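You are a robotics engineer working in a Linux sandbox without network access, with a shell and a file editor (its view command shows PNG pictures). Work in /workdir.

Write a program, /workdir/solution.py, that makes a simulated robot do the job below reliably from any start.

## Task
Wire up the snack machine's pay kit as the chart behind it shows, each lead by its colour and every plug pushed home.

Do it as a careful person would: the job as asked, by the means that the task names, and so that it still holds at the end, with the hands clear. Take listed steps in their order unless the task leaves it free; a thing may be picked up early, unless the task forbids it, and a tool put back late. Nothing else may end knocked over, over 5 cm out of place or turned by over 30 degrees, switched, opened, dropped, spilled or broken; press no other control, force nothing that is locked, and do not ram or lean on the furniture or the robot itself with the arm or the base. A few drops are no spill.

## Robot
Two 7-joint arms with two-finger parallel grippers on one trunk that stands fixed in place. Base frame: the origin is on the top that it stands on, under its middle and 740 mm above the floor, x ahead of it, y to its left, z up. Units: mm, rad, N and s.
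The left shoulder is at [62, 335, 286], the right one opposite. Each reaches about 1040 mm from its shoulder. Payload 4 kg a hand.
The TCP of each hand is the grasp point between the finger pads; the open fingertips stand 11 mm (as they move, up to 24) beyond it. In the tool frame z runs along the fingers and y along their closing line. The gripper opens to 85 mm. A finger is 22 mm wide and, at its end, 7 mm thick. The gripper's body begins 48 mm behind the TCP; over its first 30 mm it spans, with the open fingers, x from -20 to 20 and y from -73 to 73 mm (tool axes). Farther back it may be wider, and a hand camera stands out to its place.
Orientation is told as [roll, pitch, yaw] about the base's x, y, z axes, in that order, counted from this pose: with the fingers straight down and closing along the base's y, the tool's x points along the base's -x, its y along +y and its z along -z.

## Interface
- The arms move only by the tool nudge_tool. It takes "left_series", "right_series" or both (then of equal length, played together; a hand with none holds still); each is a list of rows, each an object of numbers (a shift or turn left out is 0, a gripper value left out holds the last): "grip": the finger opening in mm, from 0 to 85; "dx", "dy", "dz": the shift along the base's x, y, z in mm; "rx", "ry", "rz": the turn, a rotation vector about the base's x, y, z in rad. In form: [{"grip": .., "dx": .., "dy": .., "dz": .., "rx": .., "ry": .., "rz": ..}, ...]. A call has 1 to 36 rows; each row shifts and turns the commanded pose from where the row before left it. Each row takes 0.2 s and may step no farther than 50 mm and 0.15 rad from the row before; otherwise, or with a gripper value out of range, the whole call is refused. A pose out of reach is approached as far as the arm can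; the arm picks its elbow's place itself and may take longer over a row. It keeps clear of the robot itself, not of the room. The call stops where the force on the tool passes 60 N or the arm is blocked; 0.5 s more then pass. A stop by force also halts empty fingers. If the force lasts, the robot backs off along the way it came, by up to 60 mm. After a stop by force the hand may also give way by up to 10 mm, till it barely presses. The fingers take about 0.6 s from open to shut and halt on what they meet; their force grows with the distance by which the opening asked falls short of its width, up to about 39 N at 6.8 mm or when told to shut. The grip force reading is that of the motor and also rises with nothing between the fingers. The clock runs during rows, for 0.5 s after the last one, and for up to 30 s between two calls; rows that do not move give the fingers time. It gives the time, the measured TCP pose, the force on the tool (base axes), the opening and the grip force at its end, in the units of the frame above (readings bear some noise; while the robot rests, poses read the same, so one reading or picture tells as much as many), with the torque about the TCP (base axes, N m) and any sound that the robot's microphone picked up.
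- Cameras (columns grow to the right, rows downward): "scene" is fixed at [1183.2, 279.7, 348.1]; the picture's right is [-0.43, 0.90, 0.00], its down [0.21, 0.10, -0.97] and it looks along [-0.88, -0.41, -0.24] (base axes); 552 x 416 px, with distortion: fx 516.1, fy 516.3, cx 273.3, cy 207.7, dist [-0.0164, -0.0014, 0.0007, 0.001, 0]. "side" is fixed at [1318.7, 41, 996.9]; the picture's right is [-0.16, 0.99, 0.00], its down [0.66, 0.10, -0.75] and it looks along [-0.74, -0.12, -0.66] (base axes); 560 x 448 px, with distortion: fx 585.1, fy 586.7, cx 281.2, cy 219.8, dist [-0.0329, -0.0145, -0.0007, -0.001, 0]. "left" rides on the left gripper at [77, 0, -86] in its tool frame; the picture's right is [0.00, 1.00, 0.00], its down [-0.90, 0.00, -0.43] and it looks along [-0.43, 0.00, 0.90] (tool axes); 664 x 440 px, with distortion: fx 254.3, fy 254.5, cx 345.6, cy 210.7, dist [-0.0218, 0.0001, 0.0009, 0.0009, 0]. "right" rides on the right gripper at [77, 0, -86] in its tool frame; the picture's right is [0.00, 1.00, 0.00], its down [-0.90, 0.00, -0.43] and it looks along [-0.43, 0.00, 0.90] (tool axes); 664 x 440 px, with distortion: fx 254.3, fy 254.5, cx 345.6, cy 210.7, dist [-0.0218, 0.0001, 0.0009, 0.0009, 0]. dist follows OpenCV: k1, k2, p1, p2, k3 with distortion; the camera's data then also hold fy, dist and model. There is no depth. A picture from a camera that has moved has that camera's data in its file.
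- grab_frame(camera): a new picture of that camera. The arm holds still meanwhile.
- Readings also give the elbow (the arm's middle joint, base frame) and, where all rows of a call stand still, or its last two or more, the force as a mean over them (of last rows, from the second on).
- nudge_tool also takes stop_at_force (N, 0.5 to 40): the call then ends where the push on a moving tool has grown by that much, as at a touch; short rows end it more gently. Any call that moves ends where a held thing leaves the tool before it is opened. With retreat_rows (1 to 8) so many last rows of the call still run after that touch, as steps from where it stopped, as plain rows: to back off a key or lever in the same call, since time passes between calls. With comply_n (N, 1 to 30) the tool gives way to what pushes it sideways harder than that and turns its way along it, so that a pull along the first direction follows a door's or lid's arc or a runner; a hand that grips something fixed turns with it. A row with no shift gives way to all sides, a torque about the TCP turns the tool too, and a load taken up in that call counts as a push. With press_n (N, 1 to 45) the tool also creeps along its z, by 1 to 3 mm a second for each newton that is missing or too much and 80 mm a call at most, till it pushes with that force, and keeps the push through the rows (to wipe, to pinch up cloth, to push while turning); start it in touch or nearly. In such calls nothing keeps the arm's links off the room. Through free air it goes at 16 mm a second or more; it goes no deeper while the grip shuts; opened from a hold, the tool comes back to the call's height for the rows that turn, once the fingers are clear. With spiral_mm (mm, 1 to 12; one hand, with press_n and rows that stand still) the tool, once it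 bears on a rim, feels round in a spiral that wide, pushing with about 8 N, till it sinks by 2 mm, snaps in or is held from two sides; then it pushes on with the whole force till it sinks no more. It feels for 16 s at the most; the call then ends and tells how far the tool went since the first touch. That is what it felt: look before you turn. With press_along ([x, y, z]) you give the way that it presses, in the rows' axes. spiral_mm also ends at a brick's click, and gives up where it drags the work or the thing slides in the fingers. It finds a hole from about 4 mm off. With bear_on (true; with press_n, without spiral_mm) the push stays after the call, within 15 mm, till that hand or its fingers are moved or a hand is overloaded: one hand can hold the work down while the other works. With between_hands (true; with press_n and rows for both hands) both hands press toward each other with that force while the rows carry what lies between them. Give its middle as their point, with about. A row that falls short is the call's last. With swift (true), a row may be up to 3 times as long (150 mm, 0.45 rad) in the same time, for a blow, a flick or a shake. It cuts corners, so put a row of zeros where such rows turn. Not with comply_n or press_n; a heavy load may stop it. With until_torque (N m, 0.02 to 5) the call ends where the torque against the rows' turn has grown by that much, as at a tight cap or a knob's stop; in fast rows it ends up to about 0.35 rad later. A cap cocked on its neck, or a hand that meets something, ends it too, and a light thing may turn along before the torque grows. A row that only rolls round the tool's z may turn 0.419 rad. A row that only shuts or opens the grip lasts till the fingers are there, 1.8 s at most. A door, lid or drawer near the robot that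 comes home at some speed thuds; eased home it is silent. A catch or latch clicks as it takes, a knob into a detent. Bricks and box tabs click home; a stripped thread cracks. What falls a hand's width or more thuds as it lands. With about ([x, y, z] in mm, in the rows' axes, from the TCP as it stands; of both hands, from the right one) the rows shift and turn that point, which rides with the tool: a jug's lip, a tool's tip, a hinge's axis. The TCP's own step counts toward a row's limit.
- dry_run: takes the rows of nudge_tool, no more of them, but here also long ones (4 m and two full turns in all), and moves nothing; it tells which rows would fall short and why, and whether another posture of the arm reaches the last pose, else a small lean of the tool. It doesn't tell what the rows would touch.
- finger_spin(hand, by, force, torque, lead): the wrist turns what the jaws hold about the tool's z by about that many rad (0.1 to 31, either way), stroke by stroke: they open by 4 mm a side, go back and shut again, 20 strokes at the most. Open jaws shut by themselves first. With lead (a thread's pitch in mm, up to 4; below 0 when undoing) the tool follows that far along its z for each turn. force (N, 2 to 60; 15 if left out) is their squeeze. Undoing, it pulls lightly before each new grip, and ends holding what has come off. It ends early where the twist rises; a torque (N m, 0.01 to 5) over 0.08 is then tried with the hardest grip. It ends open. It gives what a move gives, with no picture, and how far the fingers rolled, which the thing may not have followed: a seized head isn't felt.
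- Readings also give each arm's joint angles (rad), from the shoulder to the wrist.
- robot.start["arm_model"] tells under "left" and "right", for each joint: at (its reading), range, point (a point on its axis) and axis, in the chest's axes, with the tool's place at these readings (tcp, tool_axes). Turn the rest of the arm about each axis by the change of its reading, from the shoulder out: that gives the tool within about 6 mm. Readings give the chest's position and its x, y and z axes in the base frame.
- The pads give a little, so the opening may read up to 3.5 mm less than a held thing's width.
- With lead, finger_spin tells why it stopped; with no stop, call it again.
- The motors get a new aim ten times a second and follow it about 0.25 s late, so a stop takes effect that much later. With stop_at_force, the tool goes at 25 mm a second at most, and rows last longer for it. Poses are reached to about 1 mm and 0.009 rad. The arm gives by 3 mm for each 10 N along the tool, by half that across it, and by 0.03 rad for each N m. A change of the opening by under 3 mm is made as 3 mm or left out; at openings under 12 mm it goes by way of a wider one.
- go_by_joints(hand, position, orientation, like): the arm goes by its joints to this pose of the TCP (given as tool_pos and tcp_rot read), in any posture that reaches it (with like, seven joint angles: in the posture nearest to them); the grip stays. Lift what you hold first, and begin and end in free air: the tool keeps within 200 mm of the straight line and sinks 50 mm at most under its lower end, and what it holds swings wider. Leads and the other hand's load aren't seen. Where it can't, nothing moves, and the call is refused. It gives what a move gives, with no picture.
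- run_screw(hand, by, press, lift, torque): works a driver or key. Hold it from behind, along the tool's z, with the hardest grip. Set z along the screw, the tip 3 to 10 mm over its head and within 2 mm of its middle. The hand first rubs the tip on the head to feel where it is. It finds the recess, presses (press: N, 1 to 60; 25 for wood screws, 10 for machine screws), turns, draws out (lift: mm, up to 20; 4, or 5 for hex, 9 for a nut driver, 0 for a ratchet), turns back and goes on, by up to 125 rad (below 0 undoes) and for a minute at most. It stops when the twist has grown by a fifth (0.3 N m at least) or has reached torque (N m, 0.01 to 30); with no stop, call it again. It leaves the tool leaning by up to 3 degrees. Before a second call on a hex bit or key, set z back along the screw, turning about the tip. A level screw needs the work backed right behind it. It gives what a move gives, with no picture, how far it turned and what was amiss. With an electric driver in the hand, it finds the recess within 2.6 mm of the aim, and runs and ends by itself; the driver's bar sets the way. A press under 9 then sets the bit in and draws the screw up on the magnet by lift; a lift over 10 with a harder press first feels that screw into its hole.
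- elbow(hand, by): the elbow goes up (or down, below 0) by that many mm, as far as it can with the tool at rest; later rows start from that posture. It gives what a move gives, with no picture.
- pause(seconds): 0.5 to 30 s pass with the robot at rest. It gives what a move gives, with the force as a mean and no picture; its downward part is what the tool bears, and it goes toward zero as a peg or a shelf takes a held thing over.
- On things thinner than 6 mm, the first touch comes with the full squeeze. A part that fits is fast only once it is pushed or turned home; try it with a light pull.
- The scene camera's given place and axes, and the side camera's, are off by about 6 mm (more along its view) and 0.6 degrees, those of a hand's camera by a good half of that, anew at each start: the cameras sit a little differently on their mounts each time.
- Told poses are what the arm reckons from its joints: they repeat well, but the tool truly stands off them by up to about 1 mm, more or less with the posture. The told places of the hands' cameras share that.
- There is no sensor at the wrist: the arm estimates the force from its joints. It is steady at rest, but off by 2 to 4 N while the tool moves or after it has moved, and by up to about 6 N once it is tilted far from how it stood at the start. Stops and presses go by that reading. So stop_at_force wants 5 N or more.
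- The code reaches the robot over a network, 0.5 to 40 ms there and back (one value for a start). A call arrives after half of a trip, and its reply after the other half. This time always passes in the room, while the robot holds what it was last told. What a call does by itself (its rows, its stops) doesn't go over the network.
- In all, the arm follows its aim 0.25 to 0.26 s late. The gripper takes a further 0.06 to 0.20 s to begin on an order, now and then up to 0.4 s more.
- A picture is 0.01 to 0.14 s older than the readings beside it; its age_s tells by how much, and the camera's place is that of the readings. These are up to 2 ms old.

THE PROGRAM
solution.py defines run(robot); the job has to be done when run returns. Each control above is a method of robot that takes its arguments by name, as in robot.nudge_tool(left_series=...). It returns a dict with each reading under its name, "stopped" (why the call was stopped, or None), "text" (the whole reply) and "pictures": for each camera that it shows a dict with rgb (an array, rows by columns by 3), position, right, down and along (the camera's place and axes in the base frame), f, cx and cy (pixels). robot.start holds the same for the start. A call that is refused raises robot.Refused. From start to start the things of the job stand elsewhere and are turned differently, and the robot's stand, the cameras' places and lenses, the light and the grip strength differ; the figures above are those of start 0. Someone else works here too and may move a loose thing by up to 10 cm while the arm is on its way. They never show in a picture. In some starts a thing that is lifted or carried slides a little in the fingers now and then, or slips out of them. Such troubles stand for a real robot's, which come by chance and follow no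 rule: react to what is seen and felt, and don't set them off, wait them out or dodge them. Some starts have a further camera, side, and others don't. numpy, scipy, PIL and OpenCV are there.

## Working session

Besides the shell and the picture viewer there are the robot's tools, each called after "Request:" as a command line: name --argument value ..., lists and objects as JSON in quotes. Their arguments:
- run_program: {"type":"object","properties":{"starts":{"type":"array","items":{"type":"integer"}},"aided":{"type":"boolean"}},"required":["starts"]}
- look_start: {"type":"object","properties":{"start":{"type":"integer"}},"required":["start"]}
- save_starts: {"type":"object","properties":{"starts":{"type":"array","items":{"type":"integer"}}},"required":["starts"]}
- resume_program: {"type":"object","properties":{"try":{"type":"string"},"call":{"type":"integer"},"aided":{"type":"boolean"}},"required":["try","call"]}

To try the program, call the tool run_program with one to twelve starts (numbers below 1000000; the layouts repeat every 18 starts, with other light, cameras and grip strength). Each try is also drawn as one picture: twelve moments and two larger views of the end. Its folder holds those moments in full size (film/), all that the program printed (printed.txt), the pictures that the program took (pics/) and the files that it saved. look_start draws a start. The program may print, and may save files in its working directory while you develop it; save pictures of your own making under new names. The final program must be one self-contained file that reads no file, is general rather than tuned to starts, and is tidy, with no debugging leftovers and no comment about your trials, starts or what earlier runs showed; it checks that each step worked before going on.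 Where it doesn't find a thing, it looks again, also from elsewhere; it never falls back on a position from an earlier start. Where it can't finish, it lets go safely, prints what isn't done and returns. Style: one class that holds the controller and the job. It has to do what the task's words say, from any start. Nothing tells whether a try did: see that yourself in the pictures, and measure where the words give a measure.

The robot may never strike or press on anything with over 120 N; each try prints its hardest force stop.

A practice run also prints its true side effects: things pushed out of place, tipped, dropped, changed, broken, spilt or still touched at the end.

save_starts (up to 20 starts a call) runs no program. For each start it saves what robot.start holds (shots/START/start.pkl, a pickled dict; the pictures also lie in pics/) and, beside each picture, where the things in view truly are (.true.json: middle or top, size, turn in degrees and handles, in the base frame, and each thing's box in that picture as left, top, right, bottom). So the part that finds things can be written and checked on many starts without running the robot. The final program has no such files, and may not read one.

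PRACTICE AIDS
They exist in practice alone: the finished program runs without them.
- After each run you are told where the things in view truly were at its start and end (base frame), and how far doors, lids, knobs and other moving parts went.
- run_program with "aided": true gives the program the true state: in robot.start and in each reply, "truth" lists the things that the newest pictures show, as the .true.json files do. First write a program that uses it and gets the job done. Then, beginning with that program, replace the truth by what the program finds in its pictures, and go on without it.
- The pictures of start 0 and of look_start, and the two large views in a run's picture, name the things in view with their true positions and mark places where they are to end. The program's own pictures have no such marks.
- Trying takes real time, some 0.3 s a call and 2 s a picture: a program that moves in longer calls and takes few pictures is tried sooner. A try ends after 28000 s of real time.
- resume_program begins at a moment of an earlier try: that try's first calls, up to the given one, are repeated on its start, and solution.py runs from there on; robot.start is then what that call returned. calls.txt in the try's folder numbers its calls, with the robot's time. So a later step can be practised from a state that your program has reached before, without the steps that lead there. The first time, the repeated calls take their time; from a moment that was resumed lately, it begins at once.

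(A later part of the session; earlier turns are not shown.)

```bash
cd /workdir && sed -n 780,1110p core.py
```

```text
    def find_leads(self, pictures):
        """Points on the lead of each colour. Near a socket that holds it, a lead arches over the table."""
        leads = {}
        for colour in COLOURS:
            spots = place(self.kit, lattice(np.arange(-450, 450, 2), np.arange(-380, 0, 2), [CABLE_Z]))
            for socket in self.seated.intersection(self.sockets_for(colour)):
                way = np.linalg.norm((spots - self.home(socket)[:3, 3])[:, :2], axis=1)
                spots[:, 2] = np.maximum(spots[:, 2], np.interp(way, [45, 160], [SOCKET_Z, CABLE_Z]))
            views = [sample(picture["rgb"], project(picture, spots.reshape(450, -1, 3))) for picture in pictures]
            leads[colour] = spots[coloured(np.nan_to_num(views), colour).any(0).ravel()]
        return leads

    def find_plugs(self, picture, colours=COLOURS):
        """Loose plugs in a picture, with their colour, pose and the quality of the sighting."""
        spots = place(self.kit, lattice(np.arange(-480, 480, 1.5), np.arange(-420, 60, 1.5), [PLUG_Z])).reshape(640, -1, 3)
        view = np.nan_to_num(sample(picture["rgb"], project(picture, spots)))
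        plugs = []
        for colour in colours:
            taken = [project(picture, self.home(i)[:3, 3]) for i in self.seated.intersection(self.sockets_for(colour))]
            depth = cv2.distanceTransform(coloured(view, colour).astype(np.uint8), cv2.DIST_L2, 5) * 1.5
            count, labels = cv2.connectedComponents((depth > 5.5).astype(np.uint8))
            image = tint(picture["rgb"], colour)
            for blob in (labels == label for label in range(1, count)):
                centre = np.average(spots[blob], 0, depth[blob] - 5)
                sight = picture["position"] - centre
                distance = np.linalg.norm(sight)
                hidden = self.kit_distance(centre + np.linspace(0, 0.8, 60)[:, None] * sight).min() < 0
                seated = any(np.linalg.norm(project(picture, centre) - pixel) < 25 * picture["f"] / distance
                             for pixel in taken)
                if hidden or seated or not 6 < blob.sum() < 700:
                    continue
                fits = [fit_plug(picture, image, lying, [*centre[:2], yaw], [3, 3, 0.15], rounds=1)
                        for yaw in np.linspace(-np.pi, np.pi, 16, endpoint=False)]
                plug = max((sighting(picture, image, found, [2, 2, 0.15])
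                            for found, _ in sorted(fits, key=lambda fit: -fit[1])[:3]), key=lambda plug: plug["quality"])
                if plug["quality"] > 0.6:
                    plugs.append(dict(plug, colour=colour, quality=plug["quality"] - distance / 2000))
        return plugs

    def trace_cable(self, plug):
        """Poses, like those of a plug, every 20 mm along the first part of its cable."""
        points = np.r_[place(plug["pose"], [[0, BOOT[1][0], 0]]), self.leads[plug["colour"]][::2]][:, :2]
        steps = cdist(points, points)
        distance, previous = dijkstra(np.where(steps < 35, steps ** 1.5, 0), indices=0, return_predecessors=True)
        path = [np.where(np.isfinite(distance), distance, 0).argmax()]
        while path[-1] != 0:
            path.append(previous[path[-1]])
        path = points[path[::-1]]
        along = np.r_[0, np.cumsum(np.linalg.norm(np.diff(path, axis=0), axis=1))]
        x, y = (np.interp(np.arange(10, min(along[-1] - 30, 230), 10), along, values) for values in path.T)
        return frame(x[1:-1], y[1:-1], PLUG_Z, np.arctan2(x[2:] - x[:-2], y[:-2] - y[2:]))[::2]

    def sockets_for(self, colour):
        return [i for i, socket in enumerate(self.sockets) if socket["colour"] == colour]

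    def pair_up(self, sightings):
        """The best sightings of loose plugs, each with its socket and the pose of its lead's other end."""
        loose = []
        for colour in COLOURS:
            sockets, plugs = self.sockets_for(colour), []
            free = [socket for socket in sockets if socket not in self.seated]
            for plug in sorted(sightings, key=lambda plug: -plug["quality"]):
                if plug["colour"] == colour and all(apart(plug["pose"], other["pose"]) > 22 for other in plugs):
                    plugs.append(plug)
            plugs = plugs[:len(free)]
            ways = np.reshape([apart(plug["pose"], self.home(i)) for plug in plugs for i in free], (len(plugs), len(free)))
            taken = {free[j]: plugs[i] for i, j in zip(*linear_sum_assignment(ways ** 2))}
            for socket, other in (sockets, sockets[::-1]):
                if socket in taken:
                    loose.append(dict(taken[socket], socket=socket, partner=taken[other]["pose"] if other in taken else self.home(other)))
        return loose

    def survey(self, anew=False):
        """Looks over the table, from more places if need be, till every loose plug has been seen."""
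        views = [("right", -170, -70, 0), ("right", 170, -70, 0), ("right", 0, -200, 0), ("left", 250, -100, 0.3),
                 ("right", -300, -60, 0.6), ("right", 0, -40, -0.7), ("right", -300, -220, 0), ("right", 250, -220, 0)]
        pictures, sightings = [], []
        for i in self.random.permutation(len(views)) if anew else range(len(views)):
            hand, x, y, turn = views[i]
            picture = self.look_at_kit(hand, x, y, turn=turn)
            if picture is not None:
                pictures.append(picture)
                sightings += self.find_plugs(picture)
                if len(self.pair_up(sightings)) + len(self.seated) == len(self.sockets):
                    break
        if not pictures:
            raise RuntimeError("no hand can look at the table")
        self.loose, self.leads = self.pair_up(sightings), self.find_leads(pictures)

    def sight_seated(self, picture):
        """For each plug seen in its socket: how well it is seen, and how far it stands out from the row of them."""
        fits = {}
        for i in self.plugged:
            (_, gap), quality = fit_plug(picture, tint(picture["rgb"], self.sockets[i]["colour"]),
                                         lambda rows: self.home(i) @ frame(rows[:, 0], -rows[:, 1]), [0, 1], [3, 4])
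            if quality > 0.6:
                fits[i] = self.sockets[i]["x"], gap, quality
        if not fits:
            return {}
        offset, slope = trend(*np.transpose(list(fits.values()))[:2], 90)
        return {i: (quality, (gap - offset - slope * x) * (len(fits) > 3)) for i, (x, gap, quality) in fits.items()}

    def check_seated(self):
        """Looks at the sockets from close by and notes which hold a plug, and which of these plugs stand out."""
        sightings, self.heard["pop"] = {}, 0
        for hand, x in (("right", -130), ("right", 130), ("left", 250), ("right", -280), ("right", 0)):
            if all(sightings.get(i, (0, 0))[0] > 0.75 for i in self.plugged):
                break
            picture = self.look_at_kit(hand, x, -15, SOCKET_Z, distance=230, tilt=10)
            for i, seen in self.sight_seated(picture).items() if picture is not None else []:
                sightings[i] = max(sightings.get(i, seen), seen)
        self.seated = set(sightings)
        self.proud = {i for i, (_, gap) in sightings.items() if gap > 1.3}

    # ------------------------------------------------------------------ planning

    def reach_plugs(self, hand, plugs, grips, *offsets):
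        """Merits and entry postures for each plug pose with each grip; the way out passes the offsets."""
        stages = [(plugs[:, None] @ frame(*offset) @ grasp_pose(*grips.T)).reshape(-1, 4, 4)
                  for offset in ((0, 0, 0),) + offsets]
        merit, joints = self.reach(hand, stages)
        return merit.reshape(len(plugs), -1), joints.reshape(len(plugs), -1, 7)

    def reach_table(self, hand, plugs, grips):
        return self.reach_plugs(hand, plugs, grips, np.divide(LIFT, 2), LIFT)

    def reach_socket(self, hand, socket):
        back = -standoff(PLUGGING_GRIPS[:, 0])
        merit, joints = self.reach_plugs(hand, self.home(socket)[None], PLUGGING_GRIPS, (0, back, 0), (0, back - 4, 22))
        return merit[0], joints[0]

    def other_plugs(self, plug):
        poses = [other["pose"] for other in self.loose if other is not plug] + [self.home(i) for i in self.seated]
        return np.array(poses + [frame()])

    def meets_plug(self, tools, plugs):
        """Whether fingers that come down to these tool poses meet a plug at any of those poses."""
        balls = place(plugs, [[0, -20, 0], [0, -7, 0], [0, 7, 0]]).reshape(-1, 3)
        return np.any([self.ball_gap(*self.hand_balls(frame(z=rise) @ tools, NARROW), balls, 10) < 0
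                       for rise in np.linspace(0, LIFT[2], 5)], 0)

    def reach_loose(self, hand, plug, grips):
        merit, joints = self.reach_table(hand, plug["pose"][None], grips)
        blocked = self.meets_plug(plug["pose"] @ grasp_pose(*grips.T), self.other_plugs(plug))
        return np.where(blocked, -np.inf, merit[0]), joints[0]

    def lie(self, plug, pose=None):
        """How the plug's lead lies, now or with the plug carried to the pose: the part that moves with the plug,
        the plug's body, its rank in a pile, and the places of both ends along the boxes, also with the plug home."""
        socket = self.sockets[plug["socket"]]
        pose, carried = (plug["pose"], self.carried[plug["socket"]]) if pose is None else (pose, np.inf)
        (x, partner), (y, _) = relative(self.kit, np.array([pose, plug["partner"]]))[:, :2, 3].T
        return {"colour": plug["colour"], "lead": lead_curve(pose, plug["partner"], socket["length"])[:85],
                "body": place(pose, [[0, 8, 0], [0, -15, 0]])[:, :2], "layer": (carried, -y),
                "ends": (x, partner), "homeward": (socket["x"], partner)}

    def harm_done(self, plug, poses):
        """For each pose that the plug may be carried to, how much that hinders each loose plug."""
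        before, others = self.lie(plug), [self.lie(other) for other in self.loose]
        return np.array([[hindrance(before, after, other) for other in others]
                         for after in (self.lie(plug, pose) for pose in poses)]).reshape(-1, len(others))

    def harm_suffered(self, plug, poses):
        """For each pose of the plug, how much it is hindered by each loose plug's going home."""
        moves = [(self.lie(other), self.lie(other, self.home(other["socket"]))) for other in self.loose]
        return np.array([[hindrance(*move, lie) for move in moves]
                         for lie in (self.lie(plug, pose) for pose in poses)]).reshape(-1, len(moves))

    def harms(self):
        """How much the going home of each loose plug (rows) hinders each other one (columns)."""
        return np.concatenate([self.harm_done(plug, [self.home(plug["socket"])]) for plug in self.loose])

    def passes(self, plug, poses):
        """For each pose, past how many other plugs, loose or home, the plug would be carried."""
        now, then = relative(self.kit, plug["pose"])[0, 3], relative(self.kit, poses)[:, 0, 3, None]
        others = relative(self.kit, self.other_plugs(plug))[:-1, 0, 3]
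        return ((now < others) != (then < others)).sum(1)

    def crowding(self, plug, poses, room):
        """By how much the poses lack the given room from other leads and from the arches before the sockets."""
        arches = [place(self.home(i), lattice([0], np.arange(-120, 0, 10), [0])) for i in self.seated]
        points = np.concatenate([foreign(self.leads, plug["colour"])[::2]] + arches)
        return np.maximum(0, room - cdist(poses[:, :2, 3], points[:, :2]).min(1))

    def spots_for(self, socket):
        """Spots on the table, and the merit of the way from each straight into the socket."""
        if "spots" not in self.sockets[socket]:
            spots = self.kit @ frame(*lattice(np.arange(-330, 331, 30), [-48, -65, -90, -120, -160, -200, -240]).T, PLUG_Z)
            onward = np.full(len(spots), -np.inf)
            for hand in HANDS:
                grips = PLUGGING_GRIPS[np.isfinite(self.reach_socket(hand, socket)[0])]
                if len(grips):
                    onward = np.maximum(onward, self.reach_table(hand, spots, grips[[0, -1]])[0].max(1))
            self.sockets[socket]["spots"] = spots, onward
        return self.sockets[socket]["spots"]

    def plan_direct(self, plug):
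        """Plans that take the plug from where it lies into its socket."""
        plans = []
        for hand in HANDS:
            take, above = self.reach_loose(hand, plug, PLUGGING_GRIPS)
            put, entries = self.reach_socket(hand, plug["socket"])
            merit = np.minimum(take, put) - 0.3 * np.abs(PLUGGING_GRIPS[:, 0] - 17) - 10 * (hand == "left")
            plans += [{"act": self.plug_in, "merit": merit[i], "hand": hand, "grip": PLUGGING_GRIPS[i],
                       "above": above[i], "entry": entries[i]} for i in np.flatnonzero(np.isfinite(merit))]
        return plans

    def plan_by_table(self, plug, aside=False):
        """Plans that lay the plug on a clear spot: one nearer to going into its socket, or out of the other leads' way."""
        socket = self.sockets[plug["socket"]]
        spots, onward = self.spots_for(plug["socket"])
        good = np.isfinite(onward)
        rest = apart(np.r_[spots, [plug["pose"]]][:, None], spots[good]).min(1, initial=1000)
        cost = np.where(good, -2 * np.minimum(onward, 20), 60 + rest[:-1] / 2) + apart(spots, self.home(plug["socket"])) / 10
        way, span = apart(spots, plug["pose"]), apart(spots, plug["partner"])
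        crooked = abs(yaw_of(relative(self.kit, plug["pose"]))) > 0.45
        clear = ((apart(spots[:, None], self.other_plugs(plug)).min(1) > 50) & (way > 25) & (way < 260)
                 & (span < max(socket["length"] - 150, apart(plug["pose"], plug["partner"])))
                 & (aside | crooked | good | (rest[:-1] < rest[-1] - 60)))
        if not clear.any():
            return []
        spots, cost = spots[clear], (cost + way / 10)[clear]
        # A plug that is laid beyond its lead's other end twists the lead.
        side = np.sign(socket["x"] - self.sockets[plug["socket"] ^ 1]["x"])
        harm = self.harm_done(plug, spots).sum(1) + (side * (spots - plug["partner"])[:, :3, 3] @ self.kit[:3, 0] < 50)
        if aside:
            harms = self.harms()
            column = np.array([other is plug for other in self.loose])
            harm += order_costs(np.where(column, self.harm_suffered(plug, spots)[..., None], harms)).min(1)
            harm += self.passes(plug, spots)
            cost += np.where(harm < order_costs(harms).min() - 0.3, 0, np.inf) + np.maximum(0, relative(self.kit, spots)[:, 1, 3] + 90)
        cost += (150 if aside else 60) * harm + 2.5 * self.crowding(plug, spots, 35) + 15 * self.crowding(plug, spots, 25)
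        few = [i for i in np.argsort(cost)[:70] if np.isfinite(cost[i])]
        plans = []
        for hand in HANDS if few else ():
            take, above = self.reach_loose(hand, plug, MOVING_GRIPS)
            take = np.minimum(take, 20) - np.abs(MOVING_GRIPS - [5, 0, 4, 3]) @ [0.5, 0.1, 1, 0] - 5 * (hand == "left")
            leaders = {tuple(MOVING_GRIPS[i, :2]): i for i in np.argsort(take) if np.isfinite(take[i])}
            best = sorted(leaders.values(), key=lambda i: -take[i])[:4]
            if best:
                put, entries = self.reach_table(hand, spots[few], MOVING_GRIPS[best])
                merit = take[best] + np.minimum(put, 15) - cost[few, None]
                plans += [{"act": self.relocate, "merit": merit[i, j], "hand": hand, "grip": MOVING_GRIPS[best[j]],
                           "above": above[best[j]], "entry": entries[i, j], "spot": spots[few[i]], "harm": harm[few[i]]}
                          for i, j in np.argwhere(np.isfinite(merit))]
        return plans

    def plan_pull(self, plug):
        """Plans that draw a plug which the fingers cannot get at out into the open by its cable."""
        holds = self.trace_cable(plug)
        if not len(holds):
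            return []
        at, bearing, way = lattice(range(len(holds)), np.radians(np.arange(-75, 76, 25)), [50, 80, 120]).T
        at = at.astype(int)
        pulls = -way[:, None] * (holds[at] @ frame(yaw=bearing))[:, :3, 1]
        # The cable is stiff: a plug near the fingers keeps its place to them, one farther off trails behind.
        slack = holds[at, :3, 3] - plug["pose"][:3, 3]
        length = np.linalg.norm(slack, axis=1, keepdims=True)
        trailed = slack * (pulls * slack).sum(1, keepdims=True) / length ** 2
        ends = frame(*(trailed + (pulls - trailed) * np.clip(1.3 - length / 200, 0.2, 1)).T) @ plug["pose"]
        cost = apart(ends, self.kit @ frame(y=-130)) / 2 + way / 5 + length[:, 0] / 10
        cost += 3 * self.crowding(plug, ends, 38) + 4 * self.crowding(plug, holds, 30)[at]
        cost += 2 * np.maximum(0, 50 - apart(ends[:, None], self.other_plugs(plug)).min(1))
        cost += 20 * self.harm_suffered(plug, ends).sum(1) + 3 * np.maximum(0, relative(self.kit, ends)[:, 1, 3] + 60)
        cost[place(np.linalg.inv(self.kit), holds[at, :3, 3] + pulls)[:, 1] < -300] = np.inf
        cost = cost[:, None] + np.abs(CABLE_GRIPS[:, 0]) / 3 + 20 * (CABLE_GRIPS[:, 1] % 180 != 0)
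        tools = holds[:, None] @ grasp_pose(*CABLE_GRIPS.T)
        cost[self.meets_plug(tools, np.r_[self.other_plugs(plug), [plug["pose"]]])[at]] = np.inf
        plans = []
        for hand in HANDS:
            worth = np.minimum(self.reach_table(hand, holds, CABLE_GRIPS)[0][at], 15) - cost
            i, grip = np.unravel_index(np.argsort(-worth, axis=None)[:min(150, np.isfinite(worth).sum())], worth.shape)
            if len(i):
                start = tools[at[i], grip]
                drawn = frame(*pulls[i].T) @ start
                merit, above = self.reach(hand, [frame(*LIFT) @ drawn, drawn, (drawn + start) / 2, start, frame(*LIFT) @ start])
                merit = np.minimum(merit, 15) - cost[i, grip]
                plans += [{"act": self.pull, "merit": merit[j], "hand": hand, "above": above[j], "tool": start[j],
                           "pull": pulls[i[j]]} for j in np.flatnonzero(np.isfinite(merit))]
        return plans

    def plan_roll(self, plug):
        """Plans that tip a plug which lies on its side back onto its face."""
        plans, grasps = [], grasp_pose(*ROLLING_GRIPS.T)
        for hand, roll in product(HANDS, (-ROLL, ROLL)):
            way = frame(z=8) @ rolled(roll), frame(z=8) @ rolled(roll / 2), frame(), frame(*LIFT)
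            stages = [plug["pose"] @ pose @ grasps for pose in way]
            merit, above = self.reach(hand, stages, 2 * PLUG_HALF[2])
            merit[self.meets_plug(np.array(stages), self.other_plugs(plug)).any(0)] = -np.inf
            merit = np.minimum(merit, 15) - np.abs(ROLLING_GRIPS[:, 0])
            plans += [{"act": self.roll, "merit": merit[i], "hand": hand, "above": above[i], "grasp": grasps[i], "roll": roll}
                      for i in np.flatnonzero(np.isfinite(merit))]
        return plans

    def best_of(self, plug, plans):
        """The best plan for which a free way is found. After failures, chance has a say."""
        doubt = 4 * self.failures[plug["socket"]]
        for plan in sorted(plans, key=lambda plan: doubt * self.random.normal() - plan["merit"])[:4]:
            if "grip" in plan:
                hand, held = plan["hand"], np.linalg.inv(grasp_pose(*plan["grip"]))
                plan["way"] = self.route(hand, plan["above"], plan["entry"], PARKS[OTHER[hand]], 2 * PLUG_HALF[0], held)
            if plan.get("way", True):
                return dict(plan, plug=plug)
        return None

    def plan_onward(self, plug):
        """The plan that does the most to get this plug home. A poor spot on the table has to beat a pull."""
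        remedies = [self.plan_pull] if covered(plug, self.leads) else self.remedies.get(plug["socket"], [])
        plans = []
        for planner in dict.fromkeys(remedies + [self.plan_direct, self.plan_by_table, self.plan_pull]):
            plan = self.best_of(plug, planner(plug))
            if plan is not None:
                plans.append(dict(plan, last_resort=self.plan_pull in remedies))
                if planner != self.plan_by_table or plan["merit"] > -40:
                    break
        return max(plans, key=lambda plan: plan["merit"], default=None)

    def choose(self):
        """The next move. Outer sockets go first, but no lead is laid over a plug that is still to be taken."""
        if not self.loose:
            return None
        self.loose.sort(key=lambda plug: (self.failures[plug["socket"]] // 3, -abs(self.sockets[plug["socket"]]["x"])))
        harms = self.harms()
        for plug, harm in zip(self.loose, harms.sum(1)):
            plan = self.plan_onward(plug) if harm < 0.25 else None
            if plan is not None and plan.get("harm", 0) < 0.5:
                return plan
        asides = [self.best_of(plug, self.plan_by_table(plug, aside=True)) for plug in self.loose
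                  if not covered(plug, self.leads) and self.failures[plug["socket"]] < 3]
        if any(asides):
            plan = max(filter(None, asides), key=lambda plan: plan["merit"])
```

```bash
cd /workdir && sed -n 1110,1435p core.py; cat dev.py log.py exp.py
```

```text
            plan = max(filter(None, asides), key=lambda plan: plan["merit"])
            self.failures[plan["plug"]["socket"]] += 1
            return plan
        plans = [(cost + plan.get("harm", 0) + self.failures[plug["socket"]] / 6, plan)
                 for plug, cost in zip(self.loose, order_costs(harms)) if (plan := self.plan_onward(plug))]
        return min(plans, key=lambda entry: entry[0], default=(0, None))[1]

    # ------------------------------------------------------------------ handling

    def plug_in_hand(self, hand, picture, colour):
        """How far the held plug is off its noted pose, across and along it; it must not have slid far."""
        pose = self.tool(hand) @ self.held
        offset, quality = fit_plug(picture, tint(picture["rgb"], colour),
                                   lambda rows: pose @ frame(rows[:, 0], rows[:, 1], 0, 0, rows[:, 2]), np.zeros(3), [1, 3, 0.1])
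        if quality < 0.55 or abs(offset[1]) > 3.5 or abs(offset[2]) > 0.17:
            raise RuntimeError(f"the {colour} plug does not sit right in the fingers")
        return offset[:2]

    def approach(self, hand, joints):
        self.take_turn(hand)
        self.grip(hand, NARROW)
        self.travel(hand, joints)

    def close_on(self, hand, goal, widths, opening=0):
        """Lowers the tool to the goal and shuts the fingers on something whose width lies in the given range."""
        self.make_room(hand, goal)
        self.move(hand, frame(z=30) @ goal, stop_at_force=12)
        self.move(hand, goal, within=0.5, stop_at_force=10)
        self.nudge(hand, [{"grip": opening}, {}])
        if not widths[0] < self.opening(hand) < widths[1]:
            raise RuntimeError(f"the fingers closed to {self.opening(hand)} mm, not on what they were meant to")

    def flatten(self, hand):
        """Presses a lightly held plug onto the table, so that it turns flat between the pads, and grips it firmly."""
        self.nudge(hand, [{}] * 14, press_n=18, press_along=[0, 0, -1])
        self.nudge(hand, [{"grip": 0}, {}])
        self.nudge(hand, [{}] * 8, press_n=3, press_along=[0, 0, -1])

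    def sight_again(self, plug, picture):
        """The plug as it shows in a closer picture, in which other leads may hide a part of it."""
        pose, colour = plug["pose"], plug["colour"]
        for seen in self.find_plugs(picture, [colour]):
            if apart(seen["pose"], pose) < 14 and seen["pose"][:3, 1] @ pose[:3, 1] > 0.97:
                return seen
        seen = sighting(picture, tint(picture["rgb"], colour), [*pose[:2, 3], yaw_of(pose)], [3, 3, 0.08])
        if seen["quality"] < 0.4:
            raise RuntimeError(f"the {colour} plug is no longer where it was seen")
        return seen

    def way_up(self, hand, plug, grip, leads):
        """Shifts that lift the plug. It is first drawn back from under a lead that would ride on its tip."""
        if not lead_within(plug, leads, 10, 42, 10, 16):
            return [LIFT]
        back = plug["pose"][:3, :3] @ (0, -28, 1)
        tools = frame(*np.transpose([back, back + LIFT])) @ plug["pose"] @ grasp_pose(*grip)
        joints, reached = self.inverse(hand, tools, np.tile(self.joints(hand), (2, 1)))
        gaps, _ = self.clearance(hand, joints, self.joints(OTHER[hand]), NARROW)
        if reached.all() and gaps.min() > 3 and self.room_gap(*self.hand_balls(tools, NARROW)).min() > 1:
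            return [back, LIFT]
        return None

    def pick(self, plan):
        hand, plug, grip = plan["hand"], plan["plug"], plan["grip"].copy()
        self.approach(hand, plan["above"])
        picture = self.look(hand)
        plug.update(self.sight_again(plug, picture))
        leads = self.find_leads([picture])
        self.remedies[plug["socket"]] = [self.plan_pull]
        way_up = self.way_up(hand, plug, grip, leads)
        if (covered(plug, leads) or not way_up) and not plan.get("last_resort"):
            raise RuntimeError(f"another lead lies over the {plug['colour']} plug")
        # The pads stay clear of a lead that lies beside the plug.
        reach = PAD_HALF_WIDTH + 3
        if lead_within(plug, leads, -grip[2] - reach, -grip[2] + reach, NARROW / 2 + 10, NARROW / 2 + 10):
            grip[3] = max(grip[3], 5.3)
        if plan["act"] == self.plug_in and (plug["tipped"] or plug["socket"] in self.askew):
            self.close_on(hand, plug["pose"] @ grasp_pose(*grip[:3], 7), UPRIGHT, opening=15.3)
            self.flatten(hand)
        else:
            self.close_on(hand, plug["pose"] @ grasp_pose(*grip), UPRIGHT)
        del self.remedies[plug["socket"]]
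        # The pads square the plug, so only its place and pitch between them stay as they were.
        nominal = np.linalg.inv(grasp_pose(*grip))
        error = relative(nominal, relative(self.tool(hand), plug["pose"]))
        self.held = nominal @ frame(0, error[1, 3], error[2, 3], 0, error[2, 1])
        for shift in way_up or [LIFT]:
            self.move(hand, frame(*shift) @ self.tool(hand))

    def expect_plug(self, hand):
        if self.opening(hand) < 12:
            raise RuntimeError("the plug slipped out of the fingers")

    def carry(self, hand, way):
        for stop in way:
            self.travel(hand, stop)
            self.expect_plug(hand)

    def hold_at(self, hand, pose, **options):
        self.move(hand, pose @ np.linalg.inv(self.held), **options)

    def let_go(self, hand):
        self.nudge(hand, [{"grip": NARROW}, {}])
        self.held = None
        self.shift(hand, LIFT)

    def lay_down(self, hand, spot):
        self.make_room(hand, spot @ np.linalg.inv(self.held))
        self.hold_at(hand, frame(z=15) @ spot)
        self.shift(hand, [0, 0, spot[2, 3] + 0.5 - (self.tool(hand) @ self.held)[2, 3]], stop_at_force=6)
        self.let_go(hand)

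    def expect_no_lead(self, picture, socket):
        """Makes sure that no other lead hangs between the held plug and its socket, where it would be pinched."""
        strip = place(self.home(socket), lattice(np.arange(-8, 9), [-PLUG_HOME_Y], np.arange(-10, 40)))
        view = np.nan_to_num(sample(picture["rgb"], project(picture, strip)[None]))
        for colour in set(COLOURS) - {self.sockets[socket]["colour"]}:
            if coloured(view, colour).sum() > 30:
                self.remedies[socket] = [self.plan_pull]
                raise RuntimeError(f"the {colour} lead hangs before the socket")

    def aim(self, hand, socket, distance):
        """Sights the socket past the held plug; gives the pose that the plug will have when it is home."""
        home = self.home(socket)
        self.make_room(hand, home @ frame(y=-distance) @ np.linalg.inv(self.held))
        for _ in range(3):
            self.hold_at(hand, home @ frame(y=-distance), within=0.7)
            picture = self.look(hand)
            self.expect_no_lead(picture, socket)
            sight = self.plug_in_hand(hand, picture, self.sockets[socket]["colour"])
            offset, quality = fit_socket(picture, self.kit, self.sockets[socket], 5)
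            if quality < 0.5:
                break
            aimed, home = home, self.home(socket) @ frame(*(offset - sight))
            if abs(relative(aimed, home)[0, 3]) < 2:
                break
        return home

    def press(self, hand, goal, force, idle):
        """Presses the held plug along the goal's y, turning it to the goal's bearing and easing it of side loads."""
        tool, load = self.tool(hand), (self.force(hand) - idle) @ goal[:3, :3]
        turn = turn_between(tool @ self.held, goal) + goal[:3, 0] * DROOP * (force + load[1])
        ease = goal[:3, :3] @ ((load - np.clip(load, -3, 3)) * [0.4, 0, 0.3])
        tip = place(tool @ self.held, [[0, PLUG_HALF[1] + PLUG_TIP / 2, 0]])[0] - tool[:3, 3]
        self.nudge(hand, rows_of(ease, turn, 4) + [{}] * 6, press_n=force, press_along=goal[:3, 1].tolist(), about=tip.tolist())

    def push(self, hand, goal):
        """Presses the plug in, harder by steps while it goes on, and eases off; tells whether it snapped home."""
        idle, snaps = self.force(hand), self.heard["snap"]
        for force, near in PUSHES:
            self.press(hand, goal, force, idle)
            short = -relative(goal, self.tool(hand) @ self.held)[1, 3]
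            if self.heard["snap"] > snaps or not -3 < short <= near or self.opening(hand) < 12:
                break
        self.press(hand, goal, 3, idle)
        return self.heard["snap"] > snaps

    def insert(self, plan):
        """Feels for the hole with the held plug, pushes it home and lets go."""
        hand, plug, distance = plan["hand"], plan["plug"], standoff(plan["grip"][0])
        self.askew.add(plug["socket"])
        home = self.aim(hand, plug["socket"], distance)
        for x, z in PROBES:
            self.hold_at(hand, home @ frame(x, -PLUG_TIP - 4, z), within=0.3)
            if self.push(hand, home @ frame(x, 0, z)):
                self.seated.add(plug["socket"])
                self.askew.remove(plug["socket"])
                self.plugged[plug["socket"]] = dict(plan, tool=self.tool(hand), held=self.held)
                return self.let_go(hand)
            self.expect_plug(hand)
            # Fingers that get beyond their place at home have slid along the plug.
            if relative(home, self.tool(hand) @ self.held)[1, 3] > 3:
                break
        self.hold_at(hand, home @ frame(y=-distance))
        if self.failures[plug["socket"]]:
            self.remedies[plug["socket"]] = [self.plan_by_table]
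        raise RuntimeError(f"the {plug['colour']} plug did not go home")

    def plug_in(self, plan):
        self.pick(plan)
        self.carry(plan["hand"], plan["way"])
        self.insert(plan)

    def mend(self, plan):
        """Pushes a plug that stands out. If it does not snap home, something lies behind it, so it is put in anew."""
        hand, socket = plan["hand"], plan["plug"]["socket"]
        self.proud.remove(socket)
        self.mends[socket] += 1
        self.approach(hand, plan["entry"])
        self.close_on(hand, plan["tool"], UPRIGHT)
        self.held = plan["held"]
        if self.push(hand, plan["tool"] @ self.held):
            return self.let_go(hand)
        self.seated.remove(socket)
        self.hold_at(hand, plan["tool"] @ self.held @ frame(y=-standoff(plan["grip"][0])))
        self.insert(plan)

    def relocate(self, plan):
        self.pick(plan)
        self.carry(plan["hand"], plan["way"])
        self.lay_down(plan["hand"], plan["spot"])
        self.carried[plan["plug"]["socket"]] = self.reading["time"]

    def pull(self, plan):
        hand = plan["hand"]
        self.remedies.pop(plan["plug"]["socket"], None)
        self.approach(hand, plan["above"])
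        self.close_on(hand, plan["tool"], (1, 12))
        self.shift(hand, [0, 0, 5])
        self.shift(hand, plan["pull"], stop_at_force=6)
        self.expect_free(hand)
        self.let_go(hand)

    def roll(self, plan):
        """Sets the plug on its edge, past its balance, and draws the fingers out from under it."""
        hand, plug = plan["hand"], plan["plug"]
        del self.remedies[plug["socket"]]
        self.approach(hand, plan["above"])
        pose = self.sight_again(plug, self.look(hand))["pose"]
        self.close_on(hand, pose @ plan["grasp"], ON_SIDE)
        self.move(hand, pose @ frame(z=12) @ rolled(plan["roll"]) @ plan["grasp"])
        self.shift(hand, [0, 0, -8], stop_at_force=6)
        self.nudge(hand, [{"grip": 20}, {}])
        self.move(hand, self.tool(hand) @ frame(z=-25))
        self.move(hand, pose @ frame(*LIFT) @ plan["grasp"])

    def put_back(self, plan):
        """Lays the held plug where it was taken from."""
        hand = plan["hand"]
        pose = self.tool(hand) @ self.held
        if apart(pose, self.home(plan["plug"]["socket"])) < PLUG_TIP + 4:
            self.shift(hand, -(PLUG_TIP + 4) * pose[:3, 1])
        self.shift(hand, [0, 0, 20])
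        self.travel(hand, plan["above"])
        self.lay_down(hand, plan["plug"]["pose"])

    def recover(self, plan):
        """Gets the hand empty and clear after a step that did not work."""
        hand = plan["hand"]
        if self.held is not None and self.opening(hand) > 12:
            try:
                return self.put_back(plan)
            except RuntimeError:
                self.shift(hand, [0, 0, PLUG_Z + 1 - (self.tool(hand) @ self.held)[2, 3]], stop_at_force=6)
        if self.tool(hand)[2, 3] < 75 or self.held is not None:
            self.let_go(hand)

    # ------------------------------------------------------------------ the job

    def prepare(self):
        """Clears the view, finds the kit, reads its chart and measures the cameras and the sockets."""
        for hand in HANDS:
            self.shift(hand, [0, 0, max(0, CHART_TOP + 35 - self.tool(hand)[2, 3])])
        for unrest in (0, 25, 45):
            self.unrest = unrest
            try:
                self.park()
                self.read_chart(self.find_kit())
                for hand in HANDS[::-1]:
                    self.calibrate(hand)
                return self.find_sockets()
            except RuntimeError as trouble:
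                print(f"Setback: {trouble}.")
        raise RuntimeError("the kit could not be measured")

    def next_plan(self, setbacks):
        """What to do next, or None when the job is over."""
        if len(self.seated) == len(self.sockets) or self.heard["pop"] or setbacks % 3 == 2:
            self.check_seated()
        for socket in self.proud:
            if self.mends[socket] < 2:
                return dict(self.plugged[socket], act=self.mend)
        if len(self.seated) == len(self.sockets):
            return None
        self.survey(anew=setbacks > 0)
        plan = self.choose()
        if plan is None:
            raise RuntimeError("no loose plug is seen within reach")
        return plan

    def attempt(self, plan):
        try:
            plan["act"](plan)
        except RuntimeError:
            socket = plan["plug"]["socket"]
            self.failures[socket] += 1
            if self.failures[socket] % 4 == 0:
                self.remedies[socket] = [self.plan_pull]
            if self.held is None and ON_SIDE[0] < self.opening(plan["hand"]) < ON_SIDE[1]:
                self.remedies[socket] = [self.plan_roll, self.plan_pull]
            self.recover(plan)
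            raise

    def wire(self):
        setbacks = 0
        for _ in range(MOST_MOVES):
            self.unrest = 10 * min(setbacks, 3)
            try:
                plan = self.next_plan(setbacks)
                if plan is None:
                    return
                self.attempt(plan)
                setbacks = 0
            except RuntimeError as trouble:
                print(f"Setback: {trouble}.")
                setbacks += 1
                if setbacks > MOST_SETBACKS:
                    raise RuntimeError("nothing more works") from None

    def run(self):
        try:
            self.prepare()
            self.wire()
        except RuntimeError as trouble:
            print(f"Giving up: {trouble}.")
        try:
            self.park()
        except RuntimeError as trouble:
            print(f"The arms stay where they are: {trouble}.")
        missing = [name for i, name in enumerate(SOCKET_NAMES) if i not in self.seated - self.proud]
        print(f"Not done: no plug is home in {', '.join(missing)}." if missing else "All eight plugs are home.")


def run(robot):
    Wiring(robot).run()


import pickle,time
class Rec:
    def __init__(s,robot): s.r=robot;s.start=robot.start;s.Refused=robot.Refused;s.last=robot.start;s.n=0;s.pics=0
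    def __getattr__(s,name):
        def call(**kw):
            r=getattr(s.r,name)(**kw);s.n+=1
            if name=='grab_frame':
                s.pics+=1;p=dict(r['pictures'][kw['camera']]);p['cam']=kw['camera'];p['n']=s.n
                p['read']={k:v for k,v in s.last.items() if k not in('pictures','text','arm_model')}
                p['png']=cv2.imencode('.png',p.pop('rgb'))[1]
                with open('shots.pkl','ab') as f: pickle.dump(p,f)
            elif name!='dry_run':
                s.last=r
                with open('reads.pkl','ab') as f: pickle.dump((s.n,name,kw,{k:v for k,v in r.items() if k not in('pictures','arm_model')}),f)
            return r
        return call


np.set_printoptions(precision=2,suppress=True,linewidth=200)
def kp(w,p):
    r=relative(w.kit,p);return f"({r[0,3]:.1f},{r[1,3]:.1f},{r[2,3]:.1f},{np.degrees(yaw_of(r)):.0f})"
class Dev(Wiring):
    def L(s,*a):
        with open('log.txt','a') as f: print(f"[{s.robot.n} t{s.reading['time']:.0f}]",*a,file=f)
    def set_kit(s,*a,**k):
        super().set_kit(*a,**k);s.L('kit',np.array([a[0],a[1],np.degrees(a[2])]))
    def calibrate(s,h):
        super().calibrate(h);s.L('cal',h,s.camera_shift[h])
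    def survey(s,*a,**k):
        n=s.robot.pics;super().survey(*a,**k);s.L('survey',s.robot.pics-n,*[p['colour'][0]+kp(s,p['pose'])+f"q{p['quality']:.2f}"+'T'*p['tipped'] for p in s.loose])
    def choose(s):
        with open('state.pkl','ab') as f: pickle.dump((s.robot.n,dict({k:v for k,v in s.__dict__.items() if k not in('robot','reading','remedies')},plugged={i:dict(p,act=None) for i,p in s.plugged.items()})),f)
        t=time.process_time();plan=super().choose()
        if plan is None: s.L('NOPLAN');return None
        plug=plan['plug'];so=plug['socket']
        s.L('PLAN',plug['colour'],kp(s,plug['pose']),'->',s.sockets[so]['x'],plan['act'].__name__,plan['hand'],plan.get('grip'),f"m{plan['merit']:.0f}",'spot'+kp(s,plan['spot']) if 'spot' in plan else 'at'+kp(s,plan['tool'])+str(plan['pull']@s.kit[:3,:3]) if 'pull' in plan else '',f"h{s.harm_done(plug,[s.home(so)]).sum():.1f}/{plan.get('harm',0):.1f}",'COV'*int(covered(plug,s.leads)),f'{time.process_time()-t:.0f}s')
        return plan
    def plug_in_hand(s,*a,**k):
        try: return super().plug_in_hand(*a,**k)
        finally: s.L('  inhand',LQ[1],f'q{LQ[0]:.2f}',f'w{s.opening(a[0]):.1f}')
    def aim(s,*a):
        r=super().aim(*a);s.L('  aim',kp(s,r));return r
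    def nudge(s,h,rows,**o):
        super().nudge(h,rows,**o)
        if 'press_n' in o or s.reading['stopped'] or s.reading.get('heard'):
            s.L('  nudge',{k:v for k,v in o.items() if k not in('press_along','about')},kp(s,s.tool(h)@(s.held if s.held is not None else np.eye(4))),s.force(h)@s.kit[:3,:3],s.reading.get('heard'),(s.reading['stopped'] or '')[:60])
    def check_seated(s):
        s.G={};super().check_seated();s.L('seated',*['%.2f/%.1f'%s.G.get(i,(0,0)) for i in range(8)],'proud',sorted(s.proud))
    def sight_seated(s,p):
        r=super().sight_seated(p)
        for i,v in r.items(): s.G[i]=max(s.G.get(i,v),v)
        return r
    def mend(s,plan):
        s.L('MEND',plan['plug']['socket']);super().mend(plan)
    def command(s,c,**k):
        try: super().command(c,**k)
        except RuntimeError as e: s.L('REFUSED',e);raise
        if 'leant on' in s.reading['text']: s.L('LEANT',s.reading['text'][-200:].replace('\n',' '))
        if 'like' in k and (s.reading['stopped'] or s.reading.get('heard')): s.L('GO',s.reading['stopped'],s.reading.get('heard'))
    def flatten(s,h):
        z=s.tool(h)[2,3];super().flatten(h);s.L('FLAT',f'{s.tool(h)[2,3]-z:.1f}')
    def way_up(s,*a):
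        r=super().way_up(*a)
        if r is None or len(r)>1: s.L('BACK',r is not None)
        return r
    def recover(s,*a):
        s.L('RECOVER');super().recover(*a)
    def travel(s,h,goal):
        n=s.robot.n;super().travel(h,goal)
        g=s.clearance(h,s.joints(h)[None],s.joints(OTHER[h]),30)[0][0]
        if s.robot.n>n and g<25: s.L('  travel',h,f'off {np.abs(s.joints(h)-goal).max():.3f} gap {g:.0f}')
LQ=[0];LF=[];_fp=fit_plug
def fit_plug(*a,**k):
    r=_fp(*a,**k);LQ[:]=r[1],r[0];LF.append(r);del LF[:-80];return r
_fs=fit_socket
def fit_socket(picture,kit,socket,span):
    r=_fs(picture,kit,socket,span)
    if span<8: W.L('  socket',socket['x'],r[0],f'q{r[1]:.2f}')
    return r
_print=print
def print(*a,**k):
    if 'file' not in k: W.L('PRINT',*a)
    _print(*a,**k)
def run(robot):
    global W
    W=Dev(Rec(robot));W.run()
def run(robot):
    Dev.prepare=lambda s:None
    W=revive(robot);W.failures.clear();W.remedies[6]=[W.plan_roll]
    global MOST_MOVES;MOST_MOVES=3
    W.run()
```

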